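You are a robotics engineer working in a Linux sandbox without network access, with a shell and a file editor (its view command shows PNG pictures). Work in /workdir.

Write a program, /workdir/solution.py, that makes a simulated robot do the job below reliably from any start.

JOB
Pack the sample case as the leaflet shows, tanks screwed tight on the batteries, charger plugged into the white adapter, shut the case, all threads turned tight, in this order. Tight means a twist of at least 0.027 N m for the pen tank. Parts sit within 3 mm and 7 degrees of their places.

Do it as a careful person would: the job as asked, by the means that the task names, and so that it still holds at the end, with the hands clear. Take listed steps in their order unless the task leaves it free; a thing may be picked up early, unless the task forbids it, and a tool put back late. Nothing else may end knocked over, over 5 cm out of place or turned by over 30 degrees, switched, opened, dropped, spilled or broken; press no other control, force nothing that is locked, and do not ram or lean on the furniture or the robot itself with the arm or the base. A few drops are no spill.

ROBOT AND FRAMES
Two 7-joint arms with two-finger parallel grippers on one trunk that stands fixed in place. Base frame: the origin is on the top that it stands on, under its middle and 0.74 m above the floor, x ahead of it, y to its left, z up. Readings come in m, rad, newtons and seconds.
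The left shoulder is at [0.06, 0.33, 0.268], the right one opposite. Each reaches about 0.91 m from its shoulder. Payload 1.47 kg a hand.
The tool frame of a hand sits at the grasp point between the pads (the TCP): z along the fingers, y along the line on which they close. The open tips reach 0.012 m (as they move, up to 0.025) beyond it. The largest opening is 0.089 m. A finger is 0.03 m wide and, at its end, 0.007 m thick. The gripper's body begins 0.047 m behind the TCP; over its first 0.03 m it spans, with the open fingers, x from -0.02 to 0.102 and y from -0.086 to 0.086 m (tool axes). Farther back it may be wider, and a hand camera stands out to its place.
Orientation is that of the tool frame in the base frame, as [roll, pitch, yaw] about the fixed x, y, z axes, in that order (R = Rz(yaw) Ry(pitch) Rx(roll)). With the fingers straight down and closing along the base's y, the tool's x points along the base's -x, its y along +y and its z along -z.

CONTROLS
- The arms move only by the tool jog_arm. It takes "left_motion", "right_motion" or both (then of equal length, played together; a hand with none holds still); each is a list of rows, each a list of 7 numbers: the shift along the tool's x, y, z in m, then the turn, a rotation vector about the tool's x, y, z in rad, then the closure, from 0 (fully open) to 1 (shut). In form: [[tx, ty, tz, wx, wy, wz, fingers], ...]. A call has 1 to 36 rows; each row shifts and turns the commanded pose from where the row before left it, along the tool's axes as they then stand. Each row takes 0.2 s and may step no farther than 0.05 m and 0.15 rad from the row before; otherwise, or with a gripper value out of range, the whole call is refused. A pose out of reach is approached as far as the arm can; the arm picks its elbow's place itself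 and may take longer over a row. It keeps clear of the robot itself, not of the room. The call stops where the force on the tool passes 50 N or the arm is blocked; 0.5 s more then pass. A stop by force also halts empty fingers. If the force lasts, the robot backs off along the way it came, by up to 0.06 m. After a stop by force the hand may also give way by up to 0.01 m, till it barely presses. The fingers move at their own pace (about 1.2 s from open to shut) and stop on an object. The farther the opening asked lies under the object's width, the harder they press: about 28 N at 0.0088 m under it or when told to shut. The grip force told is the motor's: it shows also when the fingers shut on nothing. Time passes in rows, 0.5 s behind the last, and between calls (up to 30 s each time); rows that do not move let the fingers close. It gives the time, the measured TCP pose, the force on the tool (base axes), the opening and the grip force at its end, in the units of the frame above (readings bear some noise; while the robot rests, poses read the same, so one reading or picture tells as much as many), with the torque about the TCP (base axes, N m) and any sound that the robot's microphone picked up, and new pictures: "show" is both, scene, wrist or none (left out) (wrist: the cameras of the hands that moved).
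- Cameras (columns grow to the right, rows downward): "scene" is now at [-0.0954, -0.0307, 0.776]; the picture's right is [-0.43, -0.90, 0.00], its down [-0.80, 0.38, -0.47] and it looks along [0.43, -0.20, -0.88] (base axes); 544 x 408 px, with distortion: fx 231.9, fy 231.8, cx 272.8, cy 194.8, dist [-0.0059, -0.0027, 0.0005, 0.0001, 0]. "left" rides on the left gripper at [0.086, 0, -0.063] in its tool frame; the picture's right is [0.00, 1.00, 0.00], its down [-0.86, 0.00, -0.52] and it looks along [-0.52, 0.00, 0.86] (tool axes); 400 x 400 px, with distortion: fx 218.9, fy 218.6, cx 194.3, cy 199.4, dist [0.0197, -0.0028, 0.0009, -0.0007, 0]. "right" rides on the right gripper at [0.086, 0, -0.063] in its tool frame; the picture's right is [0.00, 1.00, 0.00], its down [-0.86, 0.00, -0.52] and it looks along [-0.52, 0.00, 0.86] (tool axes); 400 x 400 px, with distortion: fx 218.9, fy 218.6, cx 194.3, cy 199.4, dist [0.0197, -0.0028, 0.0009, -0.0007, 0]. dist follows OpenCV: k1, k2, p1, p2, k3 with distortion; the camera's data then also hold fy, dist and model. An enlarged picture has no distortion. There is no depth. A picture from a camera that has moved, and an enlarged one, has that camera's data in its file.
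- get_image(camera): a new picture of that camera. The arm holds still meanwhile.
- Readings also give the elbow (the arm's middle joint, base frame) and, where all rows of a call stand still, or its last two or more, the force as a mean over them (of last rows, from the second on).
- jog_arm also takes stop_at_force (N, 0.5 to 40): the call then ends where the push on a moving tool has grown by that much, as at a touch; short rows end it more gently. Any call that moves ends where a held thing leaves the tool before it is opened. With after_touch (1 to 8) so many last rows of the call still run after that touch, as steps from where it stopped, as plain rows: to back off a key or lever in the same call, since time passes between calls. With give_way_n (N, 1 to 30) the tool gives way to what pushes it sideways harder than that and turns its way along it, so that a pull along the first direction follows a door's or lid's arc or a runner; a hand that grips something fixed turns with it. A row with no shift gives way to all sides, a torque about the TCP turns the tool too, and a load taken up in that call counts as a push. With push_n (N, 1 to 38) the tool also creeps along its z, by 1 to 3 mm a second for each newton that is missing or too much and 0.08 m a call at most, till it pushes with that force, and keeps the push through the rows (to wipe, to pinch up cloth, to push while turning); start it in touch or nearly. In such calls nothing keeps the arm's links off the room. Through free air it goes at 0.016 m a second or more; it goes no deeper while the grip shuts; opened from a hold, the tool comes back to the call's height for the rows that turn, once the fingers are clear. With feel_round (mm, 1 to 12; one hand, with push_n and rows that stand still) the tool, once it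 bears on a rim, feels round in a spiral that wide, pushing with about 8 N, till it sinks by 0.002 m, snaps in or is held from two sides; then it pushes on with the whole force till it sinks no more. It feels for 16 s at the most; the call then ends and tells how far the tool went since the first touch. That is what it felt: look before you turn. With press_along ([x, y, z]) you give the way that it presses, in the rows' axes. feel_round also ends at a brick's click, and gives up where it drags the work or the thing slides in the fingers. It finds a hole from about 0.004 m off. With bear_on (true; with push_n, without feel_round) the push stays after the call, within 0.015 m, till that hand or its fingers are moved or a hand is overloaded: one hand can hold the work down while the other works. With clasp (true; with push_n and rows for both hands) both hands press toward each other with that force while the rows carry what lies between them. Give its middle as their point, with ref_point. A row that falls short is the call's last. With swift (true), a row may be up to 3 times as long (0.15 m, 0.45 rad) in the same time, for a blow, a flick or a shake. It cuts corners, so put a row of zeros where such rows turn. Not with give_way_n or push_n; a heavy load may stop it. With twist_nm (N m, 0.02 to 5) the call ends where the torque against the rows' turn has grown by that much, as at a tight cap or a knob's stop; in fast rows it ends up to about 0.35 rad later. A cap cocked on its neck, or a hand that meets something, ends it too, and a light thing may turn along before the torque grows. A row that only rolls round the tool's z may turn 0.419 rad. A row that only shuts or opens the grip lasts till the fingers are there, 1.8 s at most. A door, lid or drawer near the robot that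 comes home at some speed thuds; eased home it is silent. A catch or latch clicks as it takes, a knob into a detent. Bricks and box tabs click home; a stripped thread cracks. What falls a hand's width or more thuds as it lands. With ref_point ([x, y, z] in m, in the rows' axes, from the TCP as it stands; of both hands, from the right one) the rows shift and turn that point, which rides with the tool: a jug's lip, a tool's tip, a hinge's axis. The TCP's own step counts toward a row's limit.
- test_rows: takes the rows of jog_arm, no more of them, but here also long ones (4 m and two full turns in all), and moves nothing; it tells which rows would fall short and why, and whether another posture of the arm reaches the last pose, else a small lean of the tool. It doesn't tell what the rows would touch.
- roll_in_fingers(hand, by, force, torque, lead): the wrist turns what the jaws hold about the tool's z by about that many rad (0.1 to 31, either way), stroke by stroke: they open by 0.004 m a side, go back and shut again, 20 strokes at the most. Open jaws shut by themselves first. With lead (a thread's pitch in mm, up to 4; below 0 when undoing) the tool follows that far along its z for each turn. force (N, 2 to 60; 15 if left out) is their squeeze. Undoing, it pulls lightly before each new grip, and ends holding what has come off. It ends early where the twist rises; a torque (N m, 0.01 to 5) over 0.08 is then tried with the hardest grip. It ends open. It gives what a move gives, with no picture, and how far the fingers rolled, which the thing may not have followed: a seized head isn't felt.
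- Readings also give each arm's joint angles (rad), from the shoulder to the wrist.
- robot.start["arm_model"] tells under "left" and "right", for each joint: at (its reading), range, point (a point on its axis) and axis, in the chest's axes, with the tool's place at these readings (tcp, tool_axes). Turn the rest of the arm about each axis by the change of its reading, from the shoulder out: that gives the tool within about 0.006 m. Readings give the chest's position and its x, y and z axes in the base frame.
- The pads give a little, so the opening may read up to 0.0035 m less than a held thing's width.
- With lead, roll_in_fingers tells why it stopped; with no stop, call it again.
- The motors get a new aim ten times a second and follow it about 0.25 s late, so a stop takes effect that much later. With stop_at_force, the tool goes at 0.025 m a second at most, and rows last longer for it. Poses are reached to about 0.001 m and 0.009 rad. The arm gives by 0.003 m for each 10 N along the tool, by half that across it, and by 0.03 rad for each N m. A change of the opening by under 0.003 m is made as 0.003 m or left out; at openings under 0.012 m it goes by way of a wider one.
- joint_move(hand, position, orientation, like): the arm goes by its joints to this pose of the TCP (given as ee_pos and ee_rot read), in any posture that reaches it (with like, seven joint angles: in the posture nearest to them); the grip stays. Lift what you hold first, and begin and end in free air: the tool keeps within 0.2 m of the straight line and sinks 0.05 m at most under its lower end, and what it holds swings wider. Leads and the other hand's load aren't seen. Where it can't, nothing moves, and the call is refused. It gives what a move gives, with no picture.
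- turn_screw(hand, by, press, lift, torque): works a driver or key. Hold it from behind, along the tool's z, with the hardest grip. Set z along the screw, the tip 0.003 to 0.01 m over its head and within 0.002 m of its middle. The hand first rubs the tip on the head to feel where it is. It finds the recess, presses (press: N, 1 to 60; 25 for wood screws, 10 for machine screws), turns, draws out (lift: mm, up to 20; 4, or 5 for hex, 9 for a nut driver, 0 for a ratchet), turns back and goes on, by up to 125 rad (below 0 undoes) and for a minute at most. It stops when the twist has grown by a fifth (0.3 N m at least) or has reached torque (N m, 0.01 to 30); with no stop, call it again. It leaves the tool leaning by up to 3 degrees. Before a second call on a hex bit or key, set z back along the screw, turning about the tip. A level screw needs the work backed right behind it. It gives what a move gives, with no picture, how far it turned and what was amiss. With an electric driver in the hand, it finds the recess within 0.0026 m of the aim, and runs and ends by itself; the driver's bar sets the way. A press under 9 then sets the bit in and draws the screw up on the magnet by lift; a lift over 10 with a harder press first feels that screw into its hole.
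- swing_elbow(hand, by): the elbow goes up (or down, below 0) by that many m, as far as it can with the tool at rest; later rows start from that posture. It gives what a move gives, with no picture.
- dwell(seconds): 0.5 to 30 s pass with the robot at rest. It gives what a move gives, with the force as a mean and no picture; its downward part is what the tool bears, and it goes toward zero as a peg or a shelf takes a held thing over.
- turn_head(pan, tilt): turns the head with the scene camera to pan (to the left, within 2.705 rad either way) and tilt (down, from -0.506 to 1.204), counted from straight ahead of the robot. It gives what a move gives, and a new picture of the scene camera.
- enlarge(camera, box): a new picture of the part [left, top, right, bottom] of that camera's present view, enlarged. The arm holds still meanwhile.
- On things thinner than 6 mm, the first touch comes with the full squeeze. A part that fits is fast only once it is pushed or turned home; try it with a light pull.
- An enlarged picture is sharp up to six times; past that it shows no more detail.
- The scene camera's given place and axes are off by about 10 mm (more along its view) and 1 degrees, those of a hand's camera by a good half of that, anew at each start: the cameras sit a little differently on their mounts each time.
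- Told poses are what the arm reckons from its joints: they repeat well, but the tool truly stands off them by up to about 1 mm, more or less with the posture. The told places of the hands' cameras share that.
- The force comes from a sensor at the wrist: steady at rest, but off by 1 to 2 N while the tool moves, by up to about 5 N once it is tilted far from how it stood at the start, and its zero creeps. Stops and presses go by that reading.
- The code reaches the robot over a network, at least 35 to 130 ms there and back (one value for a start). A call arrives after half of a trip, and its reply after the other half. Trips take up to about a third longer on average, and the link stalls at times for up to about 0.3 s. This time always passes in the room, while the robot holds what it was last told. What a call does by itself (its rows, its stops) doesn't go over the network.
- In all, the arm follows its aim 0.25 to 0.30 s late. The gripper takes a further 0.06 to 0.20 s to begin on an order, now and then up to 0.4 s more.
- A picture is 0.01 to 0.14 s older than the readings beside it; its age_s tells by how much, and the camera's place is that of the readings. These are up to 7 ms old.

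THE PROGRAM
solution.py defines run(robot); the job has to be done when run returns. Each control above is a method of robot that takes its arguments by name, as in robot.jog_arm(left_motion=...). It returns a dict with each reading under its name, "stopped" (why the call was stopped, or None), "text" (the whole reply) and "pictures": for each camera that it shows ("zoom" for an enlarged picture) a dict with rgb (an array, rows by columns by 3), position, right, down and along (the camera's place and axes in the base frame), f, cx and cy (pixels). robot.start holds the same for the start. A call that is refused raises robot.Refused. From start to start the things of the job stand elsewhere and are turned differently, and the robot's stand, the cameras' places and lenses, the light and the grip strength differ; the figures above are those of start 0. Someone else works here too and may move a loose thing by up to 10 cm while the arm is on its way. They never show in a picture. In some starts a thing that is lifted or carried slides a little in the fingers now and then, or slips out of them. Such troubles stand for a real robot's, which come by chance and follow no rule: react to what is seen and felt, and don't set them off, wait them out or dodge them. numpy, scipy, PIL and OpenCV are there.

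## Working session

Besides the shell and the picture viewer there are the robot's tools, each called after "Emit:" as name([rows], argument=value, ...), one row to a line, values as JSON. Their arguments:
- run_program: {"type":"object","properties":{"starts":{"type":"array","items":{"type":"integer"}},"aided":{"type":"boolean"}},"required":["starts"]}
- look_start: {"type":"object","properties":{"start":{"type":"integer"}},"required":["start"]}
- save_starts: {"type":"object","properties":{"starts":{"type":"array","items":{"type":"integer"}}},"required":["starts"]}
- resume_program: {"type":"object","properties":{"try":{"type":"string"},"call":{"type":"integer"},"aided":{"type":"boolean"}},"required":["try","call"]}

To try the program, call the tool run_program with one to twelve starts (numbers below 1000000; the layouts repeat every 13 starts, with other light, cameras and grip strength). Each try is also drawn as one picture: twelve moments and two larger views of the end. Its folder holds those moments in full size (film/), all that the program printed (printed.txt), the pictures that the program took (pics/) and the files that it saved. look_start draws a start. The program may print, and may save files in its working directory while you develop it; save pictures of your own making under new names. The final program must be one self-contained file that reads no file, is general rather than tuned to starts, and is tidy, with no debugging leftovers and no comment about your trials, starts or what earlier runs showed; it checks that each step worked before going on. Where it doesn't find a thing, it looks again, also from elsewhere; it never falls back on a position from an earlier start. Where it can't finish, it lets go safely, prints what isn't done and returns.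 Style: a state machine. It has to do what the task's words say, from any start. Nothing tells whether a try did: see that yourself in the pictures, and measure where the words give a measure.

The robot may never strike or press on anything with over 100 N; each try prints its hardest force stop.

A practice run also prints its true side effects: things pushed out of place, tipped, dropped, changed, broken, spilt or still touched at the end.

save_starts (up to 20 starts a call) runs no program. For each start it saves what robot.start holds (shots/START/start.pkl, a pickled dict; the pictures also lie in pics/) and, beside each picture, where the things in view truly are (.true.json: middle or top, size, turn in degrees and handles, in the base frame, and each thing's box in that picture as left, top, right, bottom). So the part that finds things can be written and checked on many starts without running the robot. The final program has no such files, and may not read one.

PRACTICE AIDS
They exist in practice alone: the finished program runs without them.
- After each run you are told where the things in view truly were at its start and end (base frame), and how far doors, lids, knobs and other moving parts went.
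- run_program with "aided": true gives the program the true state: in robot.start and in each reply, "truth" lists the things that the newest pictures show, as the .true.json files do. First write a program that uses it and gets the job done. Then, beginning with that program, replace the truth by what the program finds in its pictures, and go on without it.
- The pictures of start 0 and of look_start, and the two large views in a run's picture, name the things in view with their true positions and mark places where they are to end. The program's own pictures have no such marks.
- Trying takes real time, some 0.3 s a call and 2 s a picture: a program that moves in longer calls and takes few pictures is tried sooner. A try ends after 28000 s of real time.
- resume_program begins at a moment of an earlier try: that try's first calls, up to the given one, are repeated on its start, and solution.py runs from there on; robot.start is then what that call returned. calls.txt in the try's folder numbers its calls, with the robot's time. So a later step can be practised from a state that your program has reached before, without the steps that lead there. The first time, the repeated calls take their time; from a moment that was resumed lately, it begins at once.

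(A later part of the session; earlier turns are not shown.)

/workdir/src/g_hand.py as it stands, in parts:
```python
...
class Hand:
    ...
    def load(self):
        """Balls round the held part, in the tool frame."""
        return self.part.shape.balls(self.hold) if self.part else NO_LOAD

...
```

Emit:
run_program(starts=[52,53,54,55,56,57], aided=true)

```text
start 52: the program crashed; ended at 1344 s after 927 calls; force stops 0; side effects: none; picture: runs/036_start52/film.png
truly, at the start (base frame, m): sample case middle [0.294, -0.224, 0.013], turned 75.0 degrees; white pen battery middle [0.31, -0.514, 0.02], turned -157.0 degrees; purple pen battery middle [0.264, -0.534, 0.02], turned -157.0 degrees; cherry sample bottle middle [0.162, -0.579, 0.02], turned -67.0 degrees; white mains adapter middle [0.178, -0.044, 0.02], turned 93.0 degrees; car adapter middle [0.168, 0.054, 0.02], turned -177.0 degrees; spare coil middle [0.236, 0.034, 0.02], turned 93.0 degrees; spare coil middle [0.234, 0.074, 0.02], turned 93.0 degrees; spare coil middle [0.232, 0.114, 0.02], turned 93.0 degrees; seal tin middle [0.321, 0.093, 0.014], turned 93.0 degrees; pen tank middle [0.372, -0.016, 0.02], turned -177.0 degrees; pen tank middle [0.322, -0.018, 0.02], turned -177.0 degrees; plug-in charger middle [0.252, -0.04, 0.02], turned 93.0 degrees; sample case lid middle [0.179, -0.194, 0.113], turned to 98.0 degrees (shut 0.0, open 100.0); parts board middle [0.264, 0.035, 0.009], turned 93.0 degrees
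truly, at the end (base frame, m): sample case middle [0.294, -0.224, 0.013], turned 75.0 degrees; white pen battery middle [0.338, -0.31, 0.025], turned 165.0 degrees; purple pen battery middle [0.307, -0.302, 0.025], turned -15.0 degrees; tobacco sample bottle middle [0.231, -0.312, 0.026], turned -105.0 degrees; menthol sample bottle middle [0.24, -0.274, 0.026], turned -105.0 degrees; vanilla sample bottle middle [0.25, -0.238, 0.026], turned -104.0 degrees; cherry sample bottle middle [0.26, -0.201, 0.026], turned -105.0 degrees; car adapter middle [0.343, -0.154, 0.027], turned 165.0 degrees; spare coil middle [0.271, 0.184, 0.007], turned -2.0 degrees; spare coil middle [0.377, -0.161, 0.03], turned -12.0 degrees; spare coil middle [0.384, -0.136, 0.03], turned -12.0 degrees; seal tin middle [0.272, -0.114, 0.029], turned 78.0 degrees; pen tank middle [0.324, -0.234, 0.025], turned 165.0 degrees; pen tank middle [0.356, -0.242, 0.025], turned -15.0 degrees; plug-in charger middle [0.288, -0.163, 0.027], turned 75.0 degrees; parts board middle [0.226, -0.584, 0.009], turned 113.0 degrees
truly, parts that move: sample case lid turns from 0 (shut) to 100 (open) degrees: 98 at the start, 98 to 98.3 on the way, 98.3 at the end
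Traceback (most recent call last):
  File "solution.py", line 2396, in run
    m.cell.items.remove(it)
    ~~~~~~~~~~~~~~~~~~~^^^^
ValueError: list.remove(x): x not in list

start 53: the program crashed; ended at 2106 s after 1539 calls; force stops 0; side effects: sc tin on the floor; picture: runs/036_start53/film.png
truly, at the start (base frame, m): sample case middle [0.268, -0.287, 0.013], turned 93.0 degrees; white pen battery middle [0.34, -0.525, 0.02], turned 175.0 degrees; purple pen battery middle [0.29, -0.521, 0.02], turned 175.0 degrees; tobacco sample bottle middle [0.176, -0.563, 0.02], turned -95.0 degrees; menthol sample bottle middle [0.184, -0.463, 0.02], turned -95.0 degrees; vanilla sample bottle middle [0.172, -0.613, 0.02], turned -95.0 degrees; cherry sample bottle middle [0.18, -0.513, 0.02], turned -95.0 degrees; white mains adapter middle [0.126, -0.019, 0.02], turned 97.0 degrees; car adapter middle [0.109, 0.078, 0.02], turned -173.0 degrees; spare coil middle [0.178, 0.063, 0.02], turned 97.0 degrees; spare coil middle [0.173, 0.103, 0.02], turned 97.0 degrees; spare coil middle [0.168, 0.142, 0.02], turned 97.0 degrees; seal tin middle [0.259, 0.128, 0.014], turned 97.0 degrees; pen tank middle [0.317, 0.023, 0.02], turned -173.0 degrees; pen tank middle [0.268, 0.017, 0.02], turned -173.0 degrees; plug-in charger middle [0.199, -0.01, 0.02], turned 97.0 degrees
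truly, at the end (base frame, m): sample case middle [0.268, -0.287, 0.013], turned 93.0 degrees; white pen battery middle [0.335, -0.356, 0.025], turned -177.0 degrees; purple pen battery middle [0.304, -0.357, 0.025], turned -177.0 degrees; vanilla sample bottle middle [0.231, -0.313, 0.026], turned -87.0 degrees; cherry sample bottle middle [0.228, -0.275, 0.026], turned 93.0 degrees; car adapter middle [0.293, -0.206, 0.027], turned -177.0 degrees; spare coil middle [0.176, 0.065, 0.02], turned 100.0 degrees; spare coil middle [0.169, 0.105, 0.02], turned 100.0 degrees; spare coil middle [0.162, 0.144, 0.02], turned 100.0 degrees; seal tin middle [1.199, 0.458, -0.724], turned 60.0 degrees; pen tank middle [0.332, -0.287, 0.025], turned 3.0 degrees; pen tank middle [0.3, -0.288, 0.025], turned 3.0 degrees; plug-in charger middle [0.243, -0.231, 0.027], turned 92.0 degrees; parts board middle [0.233, -0.547, 0.009], turned 85.0 degrees; sample case lid middle [0.152, -0.293, 0.114], turned to 96.3 degrees (shut 0.0, open 100.0)
truly, parts that move: sample case lid turns from 0 (shut) to 100 (open) degrees: 96.3 at the start, 96.3 to 96.3 on the way, 96.3 at the end
Traceback (most recent call last):
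  File "solution.py", line 2396, in run
    m.cell.items.remove(it)
    ~~~~~~~~~~~~~~~~~~~^^^^
ValueError: list.remove(x): x not in list

start 54: the program crashed; ended at 583 s after 520 calls; force stops 0; side effects: none; picture: runs/036_start54/film.png
truly, at the start (base frame, m): sample case middle [0.277, -0.225, 0.013], turned 58.0 degrees; white pen battery middle [0.4, -0.577, 0.02], turned 165.0 degrees; purple pen battery middle [0.352, -0.564, 0.02], turned 165.0 degrees; tobacco sample bottle middle [0.231, -0.585, 0.02], turned -105.0 degrees; menthol sample bottle middle [0.257, -0.488, 0.02], turned -105.0 degrees; vanilla sample bottle middle [0.218, -0.633, 0.02], turned -105.0 degrees; cherry sample bottle middle [0.244, -0.537, 0.02], turned -105.0 degrees; white mains adapter middle [0.141, 0.022, 0.02], turned 84.0 degrees; car adapter middle [0.147, 0.121, 0.02], turned 174.0 degrees; spare coil middle [0.211, 0.091, 0.02], turned 84.0 degrees; spare coil middle [0.215, 0.13, 0.02], turned 84.0 degrees; spare coil middle [0.219, 0.17, 0.02], turned 84.0 degrees; seal tin middle [0.304, 0.136, 0.014], turned 84.0 degrees; pen tank middle [0.337, 0.021, 0.02], turned 174.0 degrees; pen tank middle [0.287, 0.026, 0.02], turned 174.0 degrees; plug-in charger middle [0.215, 0.015, 0.02], turned 84.0 degrees
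truly, at the end (base frame, m): sample case middle [0.277, -0.225, 0.013], turned 58.0 degrees; white pen battery middle [0.294, -0.32, 0.025], turned 148.0 degrees; purple pen battery middle [0.495, -0.044, 0.007], turned -11.0 degrees; tobacco sample bottle middle [0.231, -0.585, 0.02], turned -105.0 degrees; menthol sample bottle middle [0.257, -0.488, 0.02], turned -105.0 degrees; vanilla sample bottle middle [0.218, -0.633, 0.02], turned -105.0 degrees; cherry sample bottle middle [0.244, -0.537, 0.02], turned -105.0 degrees; white mains adapter middle [0.141, 0.022, 0.02], turned 84.0 degrees; car adapter middle [0.147, 0.121, 0.02], turned 174.0 degrees; spare coil middle [0.211, 0.091, 0.02], turned 84.0 degrees; spare coil middle [0.215, 0.13, 0.02], turned 84.0 degrees; spare coil middle [0.219, 0.17, 0.02], turned 84.0 degrees; seal tin middle [0.304, 0.136, 0.014], turned 84.0 degrees; pen tank middle [0.331, -0.261, 0.025], turned -32.0 degrees; pen tank middle [0.41, 0.24, 0.034], turned 90.0 degrees; plug-in charger middle [0.215, 0.015, 0.02], turned 84.0 degrees
Traceback (most recent call last):
  File "solution.py", line 2396, in run
    m.cell.items.remove(it)
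    ~~~~~~~~~~~~~~~~~~~^^^^
ValueError: list.remove(x): x not in list

start 55: the program crashed; ended at 1398 s after 1000 calls; force stops 0; side effects: none; picture: runs/036_start55/film.png
truly, at the start (base frame, m): sample case middle [0.281, -0.243, 0.013], turned 84.0 degrees; white pen battery middle [0.332, -0.58, 0.02], turned 152.0 degrees; purple pen battery middle [0.288, -0.557, 0.02], turned 152.0 degrees; menthol sample bottle middle [0.214, -0.461, 0.02], turned -118.0 degrees; vanilla sample bottle middle [0.143, -0.593, 0.02], turned -118.0 degrees; white mains adapter middle [0.162, -0.039, 0.02], turned 92.0 degrees; car adapter middle [0.153, 0.06, 0.02], turned -178.0 degrees; spare coil middle [0.221, 0.039, 0.02], turned 92.0 degrees; spare coil middle [0.22, 0.079, 0.02], turned 92.0 degrees; spare coil middle [0.218, 0.119, 0.02], turned 92.0 degrees; seal tin middle [0.307, 0.097, 0.014], turned 92.0 degrees; pen tank middle [0.356, -0.013, 0.02], turned -178.0 degrees; pen tank middle [0.306, -0.015, 0.02], turned -178.0 degrees; plug-in charger middle [0.236, -0.036, 0.02], turned 92.0 degrees; parts board middle [0.249, 0.04, 0.009], turned 92.0 degrees; sample case lid middle [0.16, -0.229, 0.112], turned to 100.0 degrees (shut 0.0, open 100.0)
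truly, at the end (base frame, m): sample case middle [0.281, -0.243, 0.013], turned 84.0 degrees; white pen battery middle [0.337, -0.321, 0.025], turned 174.0 degrees; purple pen battery middle [0.305, -0.316, 0.025], turned 174.0 degrees; tobacco sample bottle middle [0.231, -0.338, 0.026], turned -96.0 degrees; menthol sample bottle middle [0.235, -0.3, 0.026], turned -96.0 degrees; vanilla sample bottle middle [0.24, -0.262, 0.026], turned -97.0 degrees; cherry sample bottle middle [0.244, -0.225, 0.026], turned -96.0 degrees; car adapter middle [0.318, -0.166, 0.027], turned 174.0 degrees; spare coil middle [0.221, 0.038, 0.02], turned 92.0 degrees; spare coil middle [0.22, 0.078, 0.02], turned 92.0 degrees; spare coil middle [0.218, 0.118, 0.02], turned 92.0 degrees; seal tin middle [0.302, -0.003, 0.028], turned 46.0 degrees; pen tank middle [0.345, -0.252, 0.025], turned -6.0 degrees; pen tank middle [0.313, -0.247, 0.025], turned -6.0 degrees; plug-in charger middle [0.266, -0.183, 0.027], turned 84.0 degrees; parts board middle [0.225, -0.554, 0.009], turned 61.0 degrees
truly, parts that move: sample case lid turns from 0 (shut) to 100 (open) degrees: 100 at the start, 100 to 100 on the way, 100 at the end
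Traceback (most recent call last):
  File "solution.py", line 2396, in run
    m.cell.items.remove(it)
    ~~~~~~~~~~~~~~~~~~~^^^^
ValueError: list.remove(x): x not in list

start 56: the program crashed; ended at 547 s after 354 calls; force stops 0; side effects: none; picture: runs/036_start56/film.png
truly, at the start (base frame, m): sample case middle [0.253, -0.228, 0.013], turned 96.0 degrees; purple pen battery middle [0.259, -0.523, 0.02], turned 164.0 degrees; tobacco sample bottle middle [0.138, -0.542, 0.02], turned -106.0 degrees; vanilla sample bottle middle [0.124, -0.59, 0.02], turned -106.0 degrees; cherry sample bottle middle [0.152, -0.493, 0.02], turned -106.0 degrees; white mains adapter middle [0.126, 0.004, 0.02], turned 84.0 degrees; car adapter middle [0.131, 0.103, 0.02], turned 174.0 degrees; seal tin middle [0.289, 0.119, 0.014], turned 84.0 degrees; pen tank middle [0.322, 0.003, 0.02], turned 174.0 degrees; pen tank middle [0.273, 0.008, 0.02], turned 174.0 degrees; plug-in charger middle [0.2, -0.003, 0.02], turned 84.0 degrees; sample case leaflet middle [-0.092, -0.635, 0.133], turned 85.0 degrees; parts board middle [0.197, -0.538, 0.009], turned 74.0 degrees; sample case lid middle [0.136, -0.239, 0.113], turned to 97.1 degrees (shut 0.0, open 100.0); parts board middle [0.223, 0.07, 0.009], turned 84.0 degrees
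truly, at the end (base frame, m): sample case middle [0.253, -0.228, 0.013], turned 96.0 degrees; white pen battery middle [0.324, -0.292, 0.025], turned -174.0 degrees; white mains adapter middle [0.128, 0.004, 0.02], turned 85.0 degrees; car adapter middle [0.132, 0.103, 0.02], turned 175.0 degrees; spare coil middle [0.197, 0.073, 0.02], turned 84.0 degrees; seal tin middle [0.29, 0.119, 0.014], turned 85.0 degrees; pen tank middle [0.297, -0.017, 0.011], turned -9.0 degrees; pen tank middle [0.317, -0.223, 0.025], turned 6.0 degrees; plug-in charger middle [0.202, -0.003, 0.02], turned 85.0 degrees; parts board middle [0.225, 0.07, 0.009], turned 84.0 degrees; sample case lid middle [0.136, -0.239, 0.113], turned to 97.1 degrees (shut 0.0, open 100.0)
truly, parts that move: sample case lid turns from 0 (shut) to 100 (open) degrees: 97.1 at the start, 97.1 to 97.1 on the way, 97.1 at the end
Traceback (most recent call last):
  File "solution.py", line 2396, in run
    m.cell.items.remove(it)
    ~~~~~~~~~~~~~~~~~~~^^^^
ValueError: list.remove(x): x not in list

start 57: the program crashed; ended at 1320 s after 804 calls; force stops 0; side effects: none; picture: runs/036_start57/film.png
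truly, at the start (base frame, m): sample case middle [0.268, -0.283, 0.013], turned 94.0 degrees; white pen battery middle [0.319, -0.595, 0.02], turned 162.0 degrees; purple pen battery middle [0.272, -0.58, 0.02], turned 162.0 degrees; tobacco sample bottle middle [0.151, -0.594, 0.02], turned -108.0 degrees; menthol sample bottle middle [0.182, -0.499, 0.02], turned -108.0 degrees; vanilla sample bottle middle [0.135, -0.641, 0.02], turned -108.0 degrees; cherry sample bottle middle [0.166, -0.546, 0.02], turned -108.0 degrees; white mains adapter middle [0.144, -0.022, 0.02], turned 81.0 degrees; car adapter middle [0.154, 0.077, 0.02], turned 171.0 degrees; spare coil middle [0.217, 0.043, 0.02], turned 81.0 degrees; spare coil middle [0.223, 0.083, 0.02], turned 81.0 degrees; spare coil middle [0.229, 0.122, 0.02], turned 81.0 degrees; seal tin middle [0.312, 0.084, 0.014], turned 81.0 degrees; pen tank middle [0.34, -0.033, 0.02], turned 171.0 degrees; pen tank middle [0.29, -0.025, 0.02], turned 171.0 degrees; plug-in charger middle [0.218, -0.033, 0.02], turned 81.0 degrees
truly, at the end (base frame, m): sample case middle [0.268, -0.283, 0.013], turned 94.0 degrees; white pen battery middle [0.336, -0.351, 0.025], turned -176.0 degrees; purple pen battery middle [0.304, -0.353, 0.025], turned -176.0 degrees; menthol sample bottle middle [0.182, -0.499, 0.02], turned -108.0 degrees; white mains adapter middle [0.297, 0.011, 0.024], turned -158.0 degrees; car adapter middle [0.291, -0.201, 0.027], turned -176.0 degrees; spare coil middle [0.217, 0.043, 0.02], turned 81.0 degrees; spare coil middle [0.223, 0.083, 0.02], turned 81.0 degrees; spare coil middle [0.229, 0.122, 0.02], turned 81.0 degrees; seal tin middle [0.312, 0.084, 0.014], turned 81.0 degrees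; pen tank middle [0.332, -0.281, 0.025], turned 4.0 degrees; pen tank middle [0.3, -0.283, 0.025], turned 4.0 degrees; plug-in charger middle [0.297, 0.011, 0.056], turned -158.0 degrees; sample case lid middle [0.148, -0.291, 0.112], turned to 98.8 degrees (shut 0.0, open 100.0); parts board middle [0.21, -0.592, 0.009], turned 72.0 degrees
truly, parts that move: sample case lid turns from 0 (shut) to 100 (open) degrees: 98.8 at the start, 98.8 to 98.8 on the way, 98.8 at the end
Traceback (most recent call last):
  File "solution.py", line 2396, in run
    m.cell.items.remove(it)
    ~~~~~~~~~~~~~~~~~~~^^^^
ValueError: list.remove(x): x not in list
```

```bash
cd /workdir; for s in 52 53 54; do echo "== $s"; grep -E "DROP|GIVE UP|RESULT|TROUBLE|giveup" runs/036_start$s/log.txt | cut -c1-190 | awk '{k=$0; sub(/\[call.*/,"",k); if(k!=p) print; p=k}' | head -42; done
```

```text
== 52
DROPS {'purple battery': 0.36370367139759885, 'charger': 0.900174152259213, 'brown bottle': 0.5935017424946932, 'tin': 0.38549647723272984, 'coil 3': 0.5409385766049443}
DROP purple battery joined right [ 0.34 -0.1   0.11] in case [0.01 0.13 0.09]
  TROUBLE the purple battery slipped out of the right hand [call 215]
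DROP charger  left [0.27 0.   0.06] in case [-0.09  0.21  0.04]
  TROUBLE the charger slipped out of the left hand [call 341]
DROP brown bottle joined right [ 0.23 -0.59  0.08] in case [ 0.03 -0.37  0.06]
  TROUBLE the brown bottle slipped out of the right hand [call 503]
DROP coil 3 joined left [0.27 0.01 0.08] in case [-0.09  0.22  0.05]
  TROUBLE the coil 3 slipped out of the left hand [call 667]
  TROUBLE the coil 3 is not where it was [call 688]
  TROUBLE the coil 3 is not where it seemed to be [call 762]
  TROUBLE not found: coil 3 [call 815]
GIVE UP coil 3
== 53
DROPS {'tank 2': 0.8100672222783925, 'charger': 0.1933310986628618, 'red bottle': 0.9042376845730764, 'tin': 0.420243913489042, 'coil 2': 0.8905921172428835}
DROP tank 2  right [0.29 0.01 0.08] in case [0.03 0.3  0.05]
  TROUBLE the tank 2 slipped out of the right hand [call 167]
  TROUBLE the charger is not where it was [call 330]
  TROUBLE the charger is not made out from close by [call 450]
  TROUBLE the plug does not find the socket [call 584]
DROP charger  left [0.33 0.24 0.09] in case [0.08 0.52 0.06]
  TROUBLE the charger slipped out of the left hand [call 593]
DROP red bottle joined right [ 0.23 -0.3   0.08] in case [-0.04 -0.01  0.05]
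  TROUBLE the red bottle slipped out of the right hand [call 702]
  TROUBLE not found: red bottle [call 773]
  TROUBLE the tin is not where it was [call 1199]
  TROUBLE not found: tin [call 1253]
GIVE UP tin
== 54
DROPS {'purple battery': 0.3606370491506691, 'car adapter': 0.9990114558232285, 'yellow bottle': 0.4292494739532353, 'tin': 0.771043850598097, 'coil 3': 0.42101414296768724}
DROP purple battery  right [ 0.34 -0.07  0.08] in case [-0.03  0.17  0.05]
  TROUBLE the purple battery slipped out of the right hand [call 196]
  TROUBLE not found: purple battery [call 247]
GIVE UP purple battery
```

```bash
cd /workdir; for s in 55 56 57; do echo "== $s"; grep -E "DROP|GIVE UP|RESULT|TROUBLE|giveup" runs/036_start$s/log.txt | cut -c1-190 | awk '{k=$0; sub(/\[call.*/,"",k); if(k!=p) print; p=k}' | head -42; done
```

```text
== 55
DROPS {'tank 2': 0.6298540166556224, 'white adapter': 0.7324413970754308, 'yellow bottle': 0.4574590508157026, 'tin': 0.8118076628247395, 'coil 3': 0.9716023176213979}
DROP tank 2  right [ 0.3  -0.02  0.07] in case [-0.01  0.23  0.04]
  TROUBLE the tank 2 slipped out of the right hand [call 163]
DROP white adapter  left [0.32 0.11 0.07] in case [-0.    0.35  0.04]
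  TROUBLE the white adapter slipped out of the left hand [call 334]
DROP yellow bottle joined right [ 0.16 -0.58  0.07] in case [-0.08 -0.35  0.05]
  TROUBLE the yellow bottle slipped out of the right hand [call 470]
  TROUBLE the right hand met something on its way to the yellow bottle [call 495]
DROP tin joined left [0.31 0.03 0.07] in case [-0.    0.27  0.04]
  TROUBLE the tin slipped out of the left hand [call 632]
  TROUBLE the tin is not where it seemed to be [call 665]
  TROUBLE not found: tin [call 802]
GIVE UP tin
== 56
DROPS {'tank 2': 0.9147926278096511, 'car adapter': 0.8615757157758175, 'green bottle': 0.16938366861299525, 'coil 1': 0.8313890252848094, 'coil 3': 0.7590910325603201}
DROP tank 2  right [0.31 0.   0.07] in case [0.08 0.22 0.04]
  TROUBLE the tank 2 slipped out of the right hand [call 155]
  TROUBLE the right hand met something on its way to the tank 2 [call 180]
  TROUBLE the left hand met something on its way to the tank 2 [call 263]
  TROUBLE the right hand met something on its way to the tank 2 [call 352]
GIVE UP purple battery
== 57
DROPS {'white battery': 0.2378926204320989, 'charger': 0.9976496972411464, 'brown bottle': 0.6886740301184402, 'tin': 0.8407509556471976, 'coil 3': 0.5679835631960996}
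DROP white battery  right [ 0.39 -0.48  0.08] in case [ 0.1  -0.21  0.05]
  TROUBLE the white battery slipped out of the right hand [call 112]
DROP charger joined left [0.3  0.01 0.08] in case [0.05 0.3  0.05]
  TROUBLE the charger slipped out of the left hand [call 356]
  TROUBLE not found: charger [call 421]
  TROUBLE the charger is not where it seemed to be [call 498]
  TROUBLE not found: charger [call 649]
  TROUBLE the charger is not made out from close by [call 804]
GIVE UP charger
```

```bash
cd /workdir; grep -n -E "DROP red" runs/036_start53/log.txt; awk '/DROP red/{f=1} f' runs/036_start53/log.txt | cut -c1-170 | grep -v -E "still|  true|held " | head -120
```

```text
277:DROP red bottle joined right [ 0.23 -0.3   0.08] in case [-0.04 -0.01  0.05]
DROP red bottle joined right [ 0.23 -0.3   0.08] in case [-0.04 -0.01  0.05]
  TROUBLE the red bottle slipped out of the right hand [call 702]
RECOVER red bottle [call 702, t 1153, real 1728]
SEARCH red bottle [call 702, t 1153, real 1728]
    v96 find red bottle [0.3  0.26 0.23 0.15 0.13]
    v97 find red bottle [0.33 0.3  0.25 0.18 0.17]
    v98 find red bottle [0.28 0.17 0.15 0.14]
    v98 find red bottle [0.33 0.3  0.3  0.28 0.26]
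    v99 find red bottle [0.16 0.02]
    v100 find red bottle [0.12 0.02]
    v101 find red bottle [0.04 0.  ]
    v102 find red bottle []
    v103 find red bottle []
    v103 find red bottle [0.33 0.3  0.3  0.28 0.26]
  TROUBLE not found: red bottle [call 773]
RECOVER red bottle [call 773, t 1224, real 1841]
SEARCH red bottle [call 773, t 1224, real 1841]
    v104 find red bottle [0.29 0.2  0.09 0.08]
    v105 find red bottle [0.32 0.29 0.25 0.19 0.17]
    v106 find red bottle [0.28 0.2  0.15 0.13]
    v106 find red bottle [0.32 0.29 0.29 0.28 0.25]
    v107 find red bottle []
    v108 find red bottle [0.07 0.04]
    v109 find red bottle []
    v110 find red bottle []
    v111 find red bottle []
    v111 find red bottle [0.32 0.29 0.29 0.28 0.25]
  TROUBLE not found: red bottle [call 846]
RECOVER red bottle [call 846, t 1308, real 1961]
SEARCH red bottle [call 846, t 1308, real 1961]
    v112 find red bottle [0.29 0.2  0.2  0.15 0.13]
    v113 find red bottle [0.31 0.28 0.27 0.23 0.16]
    v114 find red bottle [0.32 0.23 0.15 0.15]
    v114 find red bottle [0.32 0.31 0.29 0.28 0.27]
    v115 find red bottle []
    v116 find red bottle [0.13 0.12 0.1  0.04]
    v117 find red bottle [0.04 0.  ]
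    v118 find red bottle []
    v119 find red bottle []
    v119 find red bottle [0.32 0.31 0.29 0.28 0.27]
  TROUBLE not found: red bottle [call 919]
RECOVER red bottle [call 919, t 1394, real 2090]
SEARCH red bottle [call 919, t 1394, real 2090]
    v120 find red bottle [0.3  0.2  0.15 0.09]
    v121 find red bottle [0.32 0.31 0.26 0.17 0.17]
    v122 find red bottle [0.32 0.26 0.24 0.21 0.16]
    v122 find red bottle [0.32 0.32 0.31 0.3  0.26]
    v123 find red bottle []
    v124 find red bottle [0.11 0.1 ]
    v125 find red bottle [0.03 0.  ]
    v126 find red bottle []
    v127 find red bottle []
    v127 find red bottle [0.32 0.32 0.31 0.3  0.26]
  TROUBLE not found: red bottle [call 993]
RECOVER red bottle [call 993, t 1480, real 2213]
SEARCH red bottle [call 993, t 1480, real 2213]
    v128 find red bottle [0.3  0.26 0.16 0.14 0.1 ]
    v129 find red bottle [0.32 0.3  0.27 0.19 0.17]
    v130 find red bottle [0.33 0.18 0.16 0.15]
    v130 find red bottle [0.33 0.32 0.3  0.3  0.27]
    v131 find red bottle []
    v132 find red bottle [0.02 0.  ]
    v133 find red bottle [0.05 0.  ]
    v134 find red bottle []
    v135 find red bottle []
    v135 find red bottle [0.33 0.32 0.3  0.3  0.27]
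PINPOINT red bottle [call 1066, t 1565, real 2342]
    v137 find red bottle [0.47 0.44 0.21 0.2  0.2 ]
    v137 pinpoint 0.92 0.95 0.0 [ 248.25 -313.12   32.43] [-0.95  0.02 -0.3 ]
    v137 pinpoint 0.29 0.3 0.0 [ 249.45 -313.26   21.57] [ 0.98 -0.11 -0.16]
PICK red bottle [call 1081, t 1594, real 2383]
    v137 pick red bottle left 6 7.27
    v138 resting red bottle 0.93 0.92 [ 0.18 -0.2  -0.   -0.01  0.07  0.04]
PLACE red bottle [call 1095, t 1626, real 2415]
    v139 case 0.95 [-0.07  0.72  0.07  0.05 -0.09  0.03]
    v141 seat red bottle [0.25 0.36 0.87] [-0.2  0.2  1.6] fd 0.0
    v142 seated red bottle 0.89 0.89 [-0.76  0.17  0.05] [ 0.    0.3  -0.24]
PICK yellow bottle [call 1112, t 1642, real 2441]
    v142 pick yellow bottle right 0 3.35
    v143 resting yellow bottle 0.96 0.89 [2.37 0.53 0.   0.01 0.1  0.04]
PLACE yellow bottle [call 1125, t 1663, real 2464]
    v144 case 0.99 [ 0.19 -0.6   0.45  0.11 -0.01 -0.02]
    v146 seat yellow bottle [ 0.57 -0.01 -0.65] [0.5 0.9 0.6] fd 0.0
    v147 seated yellow bottle 0.89 0.81 [ 0.53  0.08 -0.02] [ 0.    0.12 -0.06]
PICK green bottle [call 1145, t 1684, real 2493]
    v147 pick green bottle right 0 3.36
    v148 resting green bottle 0.89 0.95 [ 1.99  0.15  0.   -0.01 -0.12  0.2 ]
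PLACE green bottle [call 1155, t 1695, real 2508]
    v149 case 1.0 [ 0.09  0.22  0.37  0.07 -0.04 -0.  ]
    v151 seat green bottle [-0.14  0.33 -0.27] [0.4 1.  0.4] fd 0.0
    v152 seated green bottle 0.85 0.95 [ 0.13  0.2  -0.03] [ 0.    0.16 -0.2 ]
PICK brown bottle [call 1168, t 1708, real 2528]
    v152 pick brown bottle right 0 2.7
    v153 resting brown bottle 0.92 0.91 [ 2.08  0.29  0.   -0.   -0.03  0.08]
PLACE brown bottle [call 1177, t 1719, real 2541]
    v154 case 1.0 [-0.02 -0.15  0.25  0.06  0.02  0.05]
    v156 seat brown bottle [ 0.18 -0.18 -0.18] [0.8 1.1 0.3] fd 0.0
    v157 seated brown bottle 0.89 0.91 [ 0.39 -0.22  0.04] [ 0.   -0.02  0.01]
PICK tin [call 1191, t 1734, real 2566]
    v157 pick tin left 0 2.26
    v158 resting tin 0.0 0.0 [-14.   -14.     0.    -0.16  -0.39  -0.  ]
  TROUBLE the tin is not where it was [call 1199]
RECOVER tin [call 1199, t 1748, real 2582]
SEARCH tin [call 1199, t 1748, real 2582]
    v159 find tin []
    v160 find tin []
    v161 find tin []
    v161 find tin []
    v162 find tin []
    v163 find tin []
    v164 find tin []
    v165 find tin []
    v166 find tin []
    v166 find tin []
  TROUBLE not found: tin [call 1253]
RECOVER tin [call 1253, t 1797, real 2680]
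SEARCH tin [call 1253, t 1797, real 2680]
    v167 find tin []
    v168 find tin []
    v169 find tin []
```

View /workdir/runs/036_start53/film.png

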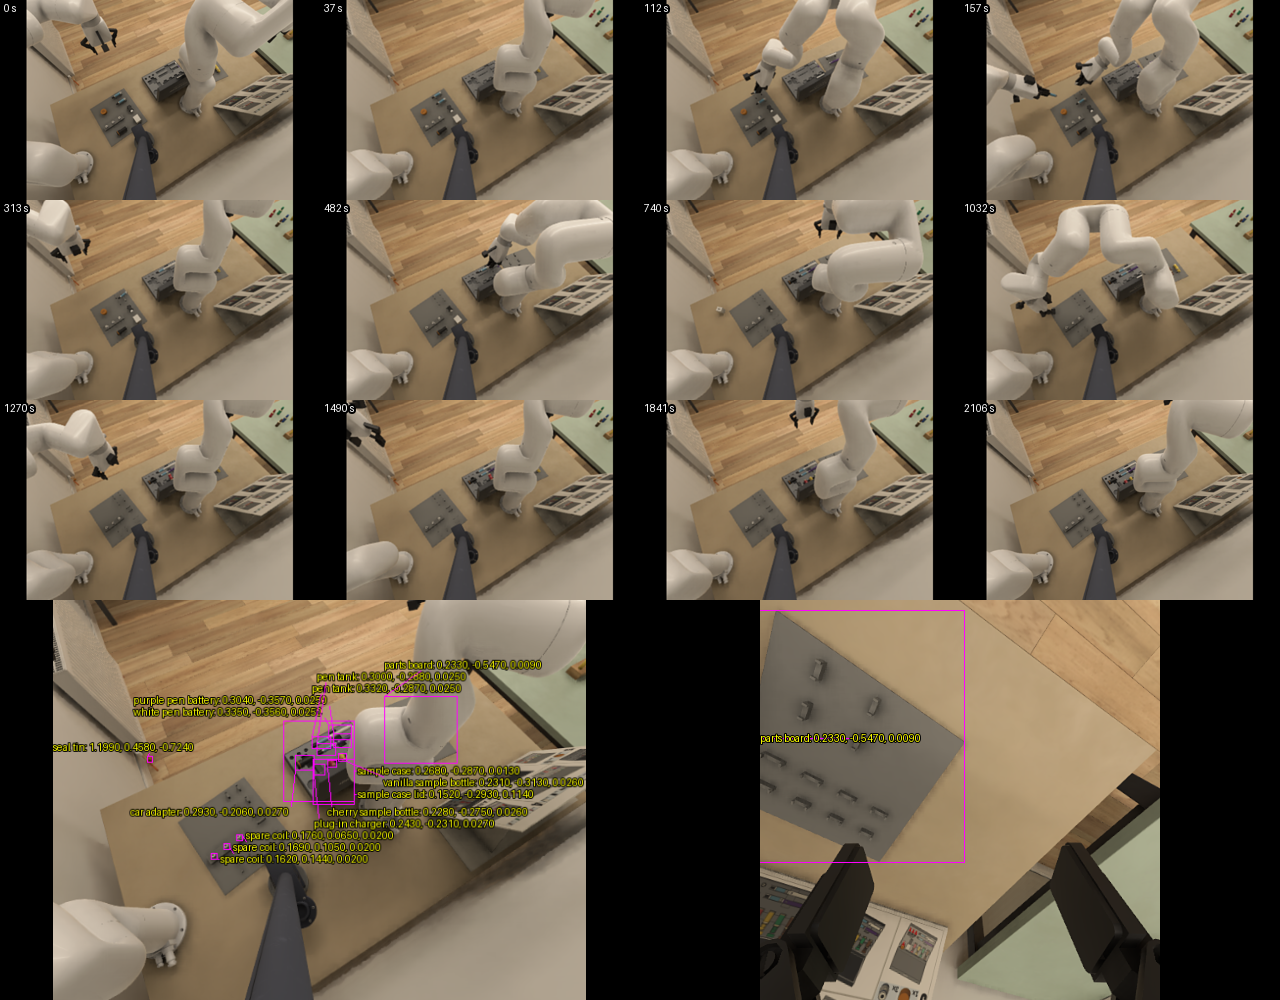

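```bash
cd /workdir; awk '/PICK car adapter/{f=1} /DROP red/{exit} f' runs/036_start53/log.txt | cut -c1-190 | grep -v -E "still|  true" | head -130
```

```text
PICK car adapter [call 274, t 494, real 788]
    v43 pick car adapter right 0 3.15
    v44 resting car adapter 0.92 0.91 [1.38 0.75 0.   0.25 0.04 1.07]
PLACE car adapter [call 284, t 508, real 802]
    v45 case 1.0 [-0.02  1.14  0.27  0.05  0.12 -0.04]
    v46 held car adapter 0.97 0.94 [ 0.08 -0.06 -0.18  0.04  0.01  0.12]
    v47 held car adapter 0.84 0.84 [ 0.01 -0.02 -0.18 -0.03 -0.17  0.01]
    v47 seat car adapter [ 0.13 -0.24 -0.41] [0.3 0.1 0.5] fd 0.0
    v48 seated car adapter 0.72 0.76 [ 1.06 -0.41 -0.01] [ 0.01 -0.    0.12]
PICK white adapter [call 306, t 534, real 843]
    v48 pick white adapter left 0 1.59
    v49 resting white adapter 1.0 0.72 [-4.65 -1.01  0.   -1.11  3.23  6.8 ]
STAND_UP white adapter [call 319, t 554, real 869]
    v50 held white adapter 0.99 0.89 [ 0.76  0.14  0.31 -0.3   4.79  0.36]
PICK charger [call 326, t 566, real 891]
    v50 pick charger left 0 2.9
    v51 resting charger 0.85 0.39 [-0.69  1.57  0.   -0.6   0.04  3.62]
  TROUBLE the charger is not where it was [call 330]
RECOVER charger [call 330, t 572, real 899]
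SEARCH charger [call 330, t 572, real 899]
    v52 find charger [0.43 0.36 0.28 0.28 0.25]
    v53 find charger [0.36 0.32 0.28 0.27 0.26]
    v54 find charger [0.46 0.36 0.34 0.31 0.25]
    v54 find charger [0.46 0.43 0.36 0.36 0.36]
PINPOINT charger [call 353, t 600, real 956]
    v56 find charger [0.45 0.41 0.35 0.3  0.2 ]
    v56 pinpoint 0.65 0.37 0.0 [181.82  -8.91  14.02] [ 0.01 -0.12  0.99]
    v56 pinpoint 0.25 0.17 0.0 [182.48  -7.92  16.53] [-0.05  0.08 -1.  ]
PICK charger [call 367, t 631, real 993]
    v56 pick charger None None inf
    v56 detour right 0.02 [ 0.3  -0.07  0.01] [1. 0. 0.]
    v57 resting charger 0.47 0.32 [  3.25  -0.46   0.    -2.41  -1.09 -43.94]
  TROUBLE the charger is not where it was [call 376]
RECOVER charger [call 376, t 654, real 1019]
SEARCH charger [call 376, t 654, real 1019]
    v58 find charger [0.38 0.35 0.26 0.25 0.24]
    v59 find charger [0.3  0.27 0.26 0.25 0.23]
    v60 find charger [0.4  0.3  0.28 0.27 0.25]
    v60 find charger [0.4  0.38 0.35 0.3  0.3 ]
    v61 find charger [0.26 0.24 0.21 0.18 0.18]
    v62 find charger [0.36 0.33 0.31 0.29 0.29]
    v63 find charger [0.42 0.34 0.29 0.29 0.29]
    v64 find charger [0.36 0.35 0.29 0.29 0.23]
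    v65 find charger [0.3  0.29 0.24 0.23 0.23]
    v65 find charger [0.42 0.4  0.38 0.36 0.36]
PINPOINT charger [call 443, t 747, real 1197]
    v67 find charger [0.4  0.38 0.24 0.21 0.19]
    v67 pinpoint 0.39 0.33 0.0 [ 292.72 -490.78   22.06] [0.06 0.02 1.  ]
    v67 pinpoint 0.29 0.22 0.0 [ 293.04 -492.41   30.57] [-0.15  0.03 -0.99]
  TROUBLE the charger is not made out from close by [call 450]
RECOVER charger [call 450, t 782, real 1230]
SEARCH charger [call 450, t 782, real 1230]
    v68 find charger [0.39 0.35 0.29 0.28 0.26]
    v69 find charger [0.34 0.33 0.27 0.25 0.25]
    v70 find charger [0.31 0.3  0.3  0.21 0.2 ]
    v70 find charger [0.39 0.35 0.34 0.33 0.31]
    v71 find charger [0.39 0.36 0.36 0.31 0.28]
    v72 find charger [0.34 0.3  0.29 0.26 0.26]
    v73 find charger [0.34 0.33 0.28 0.26 0.25]
    v74 find charger [0.41 0.41 0.36 0.29 0.25]
    v75 find charger [0.29 0.25 0.24 0.22 0.18]
    v75 find charger [0.41 0.41 0.39 0.39 0.36]
PINPOINT charger [call 503, t 855, real 1365]
    v77 find charger [0.5  0.46 0.38 0.37 0.24]
    v77 pinpoint 0.7 0.47 0.0 [195.42  -7.57  21.27] [-0.94 -0.16  0.31]
    v77 pinpoint 0.56 0.38 0.0 [205.19  -6.42  21.27] [0.99 0.14 0.02]
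PICK charger [call 516, t 897, real 1406]
    v77 pick charger left 0 4.48
    v78 resting charger 0.96 0.52 [ 2.05  0.42  0.   -0.07  0.7   0.6 ]
PLUG_IN charger [call 530, t 920, real 1429]
    v79 resting white adapter 0.99 0.78 [ 2.14 -1.04  0.    0.84  1.01 -0.17]
    v80 resting white adapter 0.97 0.81 [ 1.01  2.06  0.   -0.56 -1.07  0.12]
    v80    slid 0.7 [-3.1  -0.13 -0.39  1.66  7.14  0.18]
    v80 sight charger 0.7 [ 0.44  0.51  1.08 -3.83 -6.11 -1.31]
    v80    adopted 0.0 7.17
    v81 held charger 0.72 0.72 [-0.   -0.26 -0.03 -0.04 -0.36 -0.37]
    v81 resting white adapter 0.92 0.84 [-2.08 -1.26  0.   -0.61 -0.38 -0.12]
    v81 plug misfit [25.33 -0.69 -1.49] [-0.72  5.83 -0.13]
    v81 entered [-11.17  -0.03   0.42] [-1.1  0.7 -0.3]
    v81 entered [-11.35   0.37   1.66] [-1.   1.1 -0.4]
    v81 entered [-10.07  -0.64  -0.33] [-0.6  0.5 -0.2]
    v81 entered [-11.22   0.47   0.34] [-1.1  1.   0.1]
    v81 entered [-11.02  -1.43   1.03] [-0.8  1.   0.1]
    v81 entered [-11.05  -0.     1.84] [-0.7  1.  -0.4]
    v81 entered [-8.89  0.11 -0.83] [-0.8  0.9  0.7]
  TROUBLE the plug does not find the socket [call 584]
RECOVER charger [call 584, t 979, real 1509]
PLUG_IN charger [call 586, t 982, real 1514]
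DROP charger  left [0.33 0.24 0.09] in case [0.08 0.52 0.06]
  TROUBLE the charger slipped out of the left hand [call 593]
RECOVER charger [call 593, t 994, real 1530]
SEARCH charger [call 593, t 994, real 1530]
    v82 find charger [0.76 0.44 0.38 0.38 0.27]
PINPOINT charger [call 600, t 998, real 1541]
    v84 find charger [0.8  0.46 0.45 0.43 0.24]
    v84 pinpoint 0.97 0.67 0.0 [297.13 179.95  10.71] [ 0.97 -0.24 -0.  ]
    v84 pinpoint 0.62 0.52 0.0 [287.85 182.09  10.7 ] [-0.97  0.25 -0.03]
PICK charger [call 607, t 1008, real 1559]
    v84 pick charger None None inf
    v84 detour right 0.04 [0.36 0.19 0.01] [0. 1. 0.]
    v85 resting charger 0.86 0.73 [ 0.17  0.16  0.    0.18  0.08 -0.46]
PUT_DOWN charger [call 623, t 1041, real 1590]
    v86 held charger 0.86 0.83 [-0.08  0.08  1.37  0.16  0.29  0.05]
PICK charger [call 630, t 1053, real 1606]
    v86 pick charger left 0 3.1
    v87 resting charger 1.0 0.83 [-1.64 -0.63  0.    0.38 -0.05 -0.05]
PLUG_IN charger [call 643, t 1072, real 1624]
    v88 resting white adapter 0.99 0.82 [-13.28 -16.24   0.     1.04   1.58   9.67]
    v89 resting white adapter 0.94 0.85 [ 1.25  2.43  0.   -0.32 -0.98  0.62]
    v89 sight charger 0.98 [ 0.79  1.18  0.48  0.45  0.15 -0.4 ]
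    v90 held charger 0.89 0.87 [ 0.43 -0.08 -0.24  0.    1.29 -0.18]
    v90 resting white adapter 0.95 0.85 [-1.5  -2.32  0.   -0.38 -0.32 -0.6 ]
    v90 plug misfit [24.8   0.22 -0.03] [-0.61 -1.44  0.06]
    v90 entered [-7.05  0.03  0.66] [-0.7  0.9 -1. ]
    [662] heard snap
    v90 pushed [-0.91  0.25  0.52] [-0.6  0.5  0.5] ['snap']
PLACE charger [call 663, t 1100, real 1660]
    v91 case 1.0 [ 0.2  -0.79  0.42  0.03 -0.08  0.04]
    v92 held charger 0.88 0.9 [ 0.4   0.08 -0.4   0.04  1.32  0.13]
    v93 held charger 0.89 0.9 [ 0.    0.03 -0.52 -0.02  1.47  0.12]
    v93 seat charger [-0.1  -0.13  4.37] [-1.   0.5  0.3] fd 3.88
    v94 seated charger 0.72 0.77 [-0.27  0.25  0.02] [-0.02  0.01 -0.68]
PICK red bottle [call 684, t 1126, real 1700]
    v94 pick red bottle right 0 3.38
    v95 resting red bottle 0.92 0.92 [ 1.97  0.21  0.   -0.01 -0.12  0.03]
PLACE red bottle [call 698, t 1147, real 1722]
```

```bash
cd /workdir; cat dev/ov.py; cat dev/t29.py | head -40; cat dev/t37.py
```

```text
exec(open('/workdir/dev/dv.py').read())
PARTS={p.name:p for it in make_parts() for p in (it,it.mate) if p}
def view(run,n):
    d=L(glob.glob(f'/workdir/runs/{run}*/v{n:03d}.pkl')[0]); return d,Picture(d['shot'],d['pose'],d.get('grey',0.0))
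def shape_of(d,name):
    sh=PARTS[name].shape
    return sh+PARTS[name].mate.shape if PARTS[name].mate and d['parts'][name][2] else sh
def overlay(run,n,k=1.25):
    d,p=view(run,n); items=[]
    for name,(T,packed,joined) in d['parts'].items():
        if T is not None and p.shows(p.pixels(apply(T,PARTS[name].shape.middle)),-100):
            items.append((apply(T,shape_of(d,name).outline(apply(inv(T),p.eye),2*MM)[0]),(255,0,0)))
    if d['case'] is not None: items.append((apply(d['case'],FOAM_POINTS),(0,255,0)))
    return draw(d['shot']['rgb'],p,items,k*400/len(d['shot']['rgb'])*(2 if len(d['shot']['rgb'])>500 and k>1.25 else 1),f'{n} {d["by"]}')
if __name__=='__main__' and sys.argv[0].endswith('ov.py'):
    run=sys.argv[1]; K=float(os.environ.get('K',1)); sheet([overlay(run,int(n),K) for n in sys.argv[2:]],int(os.environ.get('C',4)))
exec(open('/workdir/dev/ov.py').read())
def cell_of(d):
    m=mock(0); c=m.cell; c.case=d['case']
    for s,(tool,op,name,hold) in d['hands'].items():
        h=c.hands[s]; c.readings[s+'_ee_pos']=tool[:3,3]; c.readings[s+'_ee_rot']=Rotation.from_matrix(tool[:3,:3]).as_euler('xyz'); c.readings[s+'_grip_width']=op; h.hold=hold
        h.part=next((p for p in c.parts if p.name==name),None)
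    for p in list(c.items):
        if p.mate and d['parts'][p.name][2]: p.join_mate()
    for p in c.parts:
        T,p.packed,_=d['parts'][p.name]; p.known=T is not None; p.pose=T
        if p.packed: p.seat=inv(c.case)@T
    return c
def views(run,by):
    for f in sorted(glob.glob(f'/workdir/runs/{run}*/v*.pkl')):
        d=L(f)
        if d['by'] in by: yield f.split('/')[-2][-2:],d,Picture(d['shot'],d['pose'],d['grey'])
if sys.argv[0].endswith('t29.py'):
  ims=[]; Cell.note=lambda *a:0; R=[]
  for s,d,p in views('026',('check_case',)):
    c=cell_of(d); before=c.case; o=case_outline(c.screen(margin=2*MM)); P=o(p,c.case)[0]
    T,share=fit([(p,o)],c.case,[0.01,0.01,0.001,0.003,0.003,0.1],2*MM)
    R.append((share,len(P),s,d['n'],d['hands'][d['side']][2],d,p,P,np.linalg.norm(offset(before,T)[:3])*1e3))
  R.sort(key=lambda r:r[0]); print([(round(r[0],2),)+r[1:5]+(round(r[8],1),) for r in R[:16]],len(R),np.median([r[0] for r in R]))
  seen=set()
  for r in R:
    if (r[2],r[4]) not in seen and len(ims)<4: seen.add((r[2],r[4])); ims.append(draw(r[5]['shot']['rgb'],r[6],[(apply(r[5]['case'],r[7]),(0,255,0))],.85,str(r[2:5])))
  sheet(ims,4)
# stray search on saved overviews: t37.py RUN_start NAME views...
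exec(open('/workdir/dev/t29.py').read())
run,name=sys.argv[1:3]; name=name.replace('_',' ')
for n in map(int,sys.argv[3:]):
    d,p=view(run,n); c=cell_of(d); c.case_known=True; c.lid_angle=98*DEG; f=Finder(c); part=next(q for q in c.parts if q.name==name); part.known=False; N=[]
    for q in c.parts:
        if q.known and q.seat is not None and q.packed: q.pose=c.case@q.seat
    Cell.note=lambda self,*a: N.append(a); t0=time.time()
    f.find_parts([(p,c.screen(margin=2*MM))],0,parts=[part]); s=''
    if part.known:
        t=min(d['truth'],key=lambda t:np.linalg.norm((t['centre']-part.centre)[:2])); s=(part.centre.round(3),part.pose[:3,0].round(2),t['name'],t['centre'],t.get('yaw'),t.get('tilt'))
    print(n,N[-1][2].round(2),*s,'%.1fs'%(time.time()-t0))
```

```bash
cd /workdir; K=0.9 C=4 python3 dev/ov.py 036_start53 44 49 51 55 56 57 77 78; python3 - <<'E'
import pickle,glob
for n in range(40,62):
    d=pickle.load(open(f'/workdir/runs/036_start53/v{n:03d}.pkl','rb'))
    print(n,d['by'],d['side'],d['call'],[(t['name'][:9],[round(x,3) for x in t['centre']],t.get('yaw'),t.get('tilt')) for t in d['truth'] if t['name'][:4] in('seal','plug') or t['name']=='parts board' and t['centre'][1]>-.2])
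E
```

```text
40 check_case right 263 [('seal tin', [1.199, 0.458, -0.724], 60.0, 88), ('plug-in c', [0.197, -0.008, 0.021], 100.0, 117)]
41 check_hold right 264 [('seal tin', [1.199, 0.458, -0.724], 60.0, 88), ('plug-in c', [0.197, -0.008, 0.021], 100.0, 117)]
42 check_hold right 266 [('seal tin', [1.199, 0.458, -0.724], 60.0, 88), ('plug-in c', [0.197, -0.008, 0.021], 100.0, 117)]
43 place right 274 [('seal tin', [1.199, 0.458, -0.724], 60.0, 88), ('plug-in c', [0.197, -0.008, 0.021], 100.0, 117)]
44 view_of right 279 [('seal tin', [1.199, 0.458, -0.724], 60.0, 88), ('plug-in c', [0.197, -0.008, 0.021], 100.0, 117)]
45 check_case right 291 [('seal tin', [1.199, 0.458, -0.724], 60.0, 88), ('plug-in c', [0.197, -0.008, 0.021], 100.0, 117)]
46 check_hold right 292 [('seal tin', [1.199, 0.458, -0.724], 60.0, 88), ('plug-in c', [0.197, -0.008, 0.021], 100.0, 117)]
47 check_hold right 294 [('seal tin', [1.199, 0.458, -0.724], 60.0, 88), ('plug-in c', [0.197, -0.008, 0.021], 100.0, 117)]
48 place right 306 [('seal tin', [1.199, 0.458, -0.724], 60.0, 88), ('plug-in c', [0.197, -0.008, 0.021], 100.0, 117)]
49 view_of left 313 [('seal tin', [1.199, 0.458, -0.724], 60.0, 88), ('plug-in c', [0.197, -0.008, 0.021], 100.0, 117)]
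50 check_hold left 322 [('seal tin', [1.199, 0.458, -0.724], 60.0, 88), ('plug-in c', [0.197, -0.008, 0.021], 100.0, 117)]
51 view_of left 330 [('seal tin', [1.199, 0.458, -0.724], 60.0, 88), ('plug-in c', [0.197, -0.008, 0.021], 100.0, 117)]
52 visit left 338 [('seal tin', [1.199, 0.458, -0.724], 60.0, 88), ('plug-in c', [0.197, -0.008, 0.021], 100.0, 117)]
53 visit left 344 [('seal tin', [1.199, 0.458, -0.724], 60.0, 88), ('plug-in c', [0.197, -0.008, 0.021], 100.0, 117)]
54 visit right 353 [('seal tin', [1.199, 0.458, -0.724], 60.0, 88), ('plug-in c', [0.197, -0.008, 0.021], 100.0, 117)]
55 view_of left 359 [('seal tin', [1.199, 0.458, -0.724], 60.0, 88), ('plug-in c', [0.197, -0.008, 0.021], 100.0, 117)]
56 view_of left 367 [('seal tin', [1.199, 0.458, -0.724], 60.0, 88), ('plug-in c', [0.197, -0.008, 0.021], 100.0, 117)]
57 view_of right 376 [('seal tin', [1.199, 0.458, -0.724], 60.0, 88), ('plug-in c', [0.197, -0.008, 0.021], 100.0, 117)]
58 visit left 386 [('seal tin', [1.199, 0.458, -0.724], 60.0, 88), ('plug-in c', [0.197, -0.008, 0.021], 100.0, 117)]
59 visit left 393 [('seal tin', [1.199, 0.458, -0.724], 60.0, 88), ('plug-in c', [0.197, -0.008, 0.021], 100.0, 117)]
60 visit right 402 [('seal tin', [1.199, 0.458, -0.724], 60.0, 88), ('plug-in c', [0.197, -0.008, 0.021], 100.0, 117)]
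61 visit left 413 [('seal tin', [1.199, 0.458, -0.724], 60.0, 88), ('plug-in c', [0.197, -0.008, 0.021], 100.0, 117)]
```

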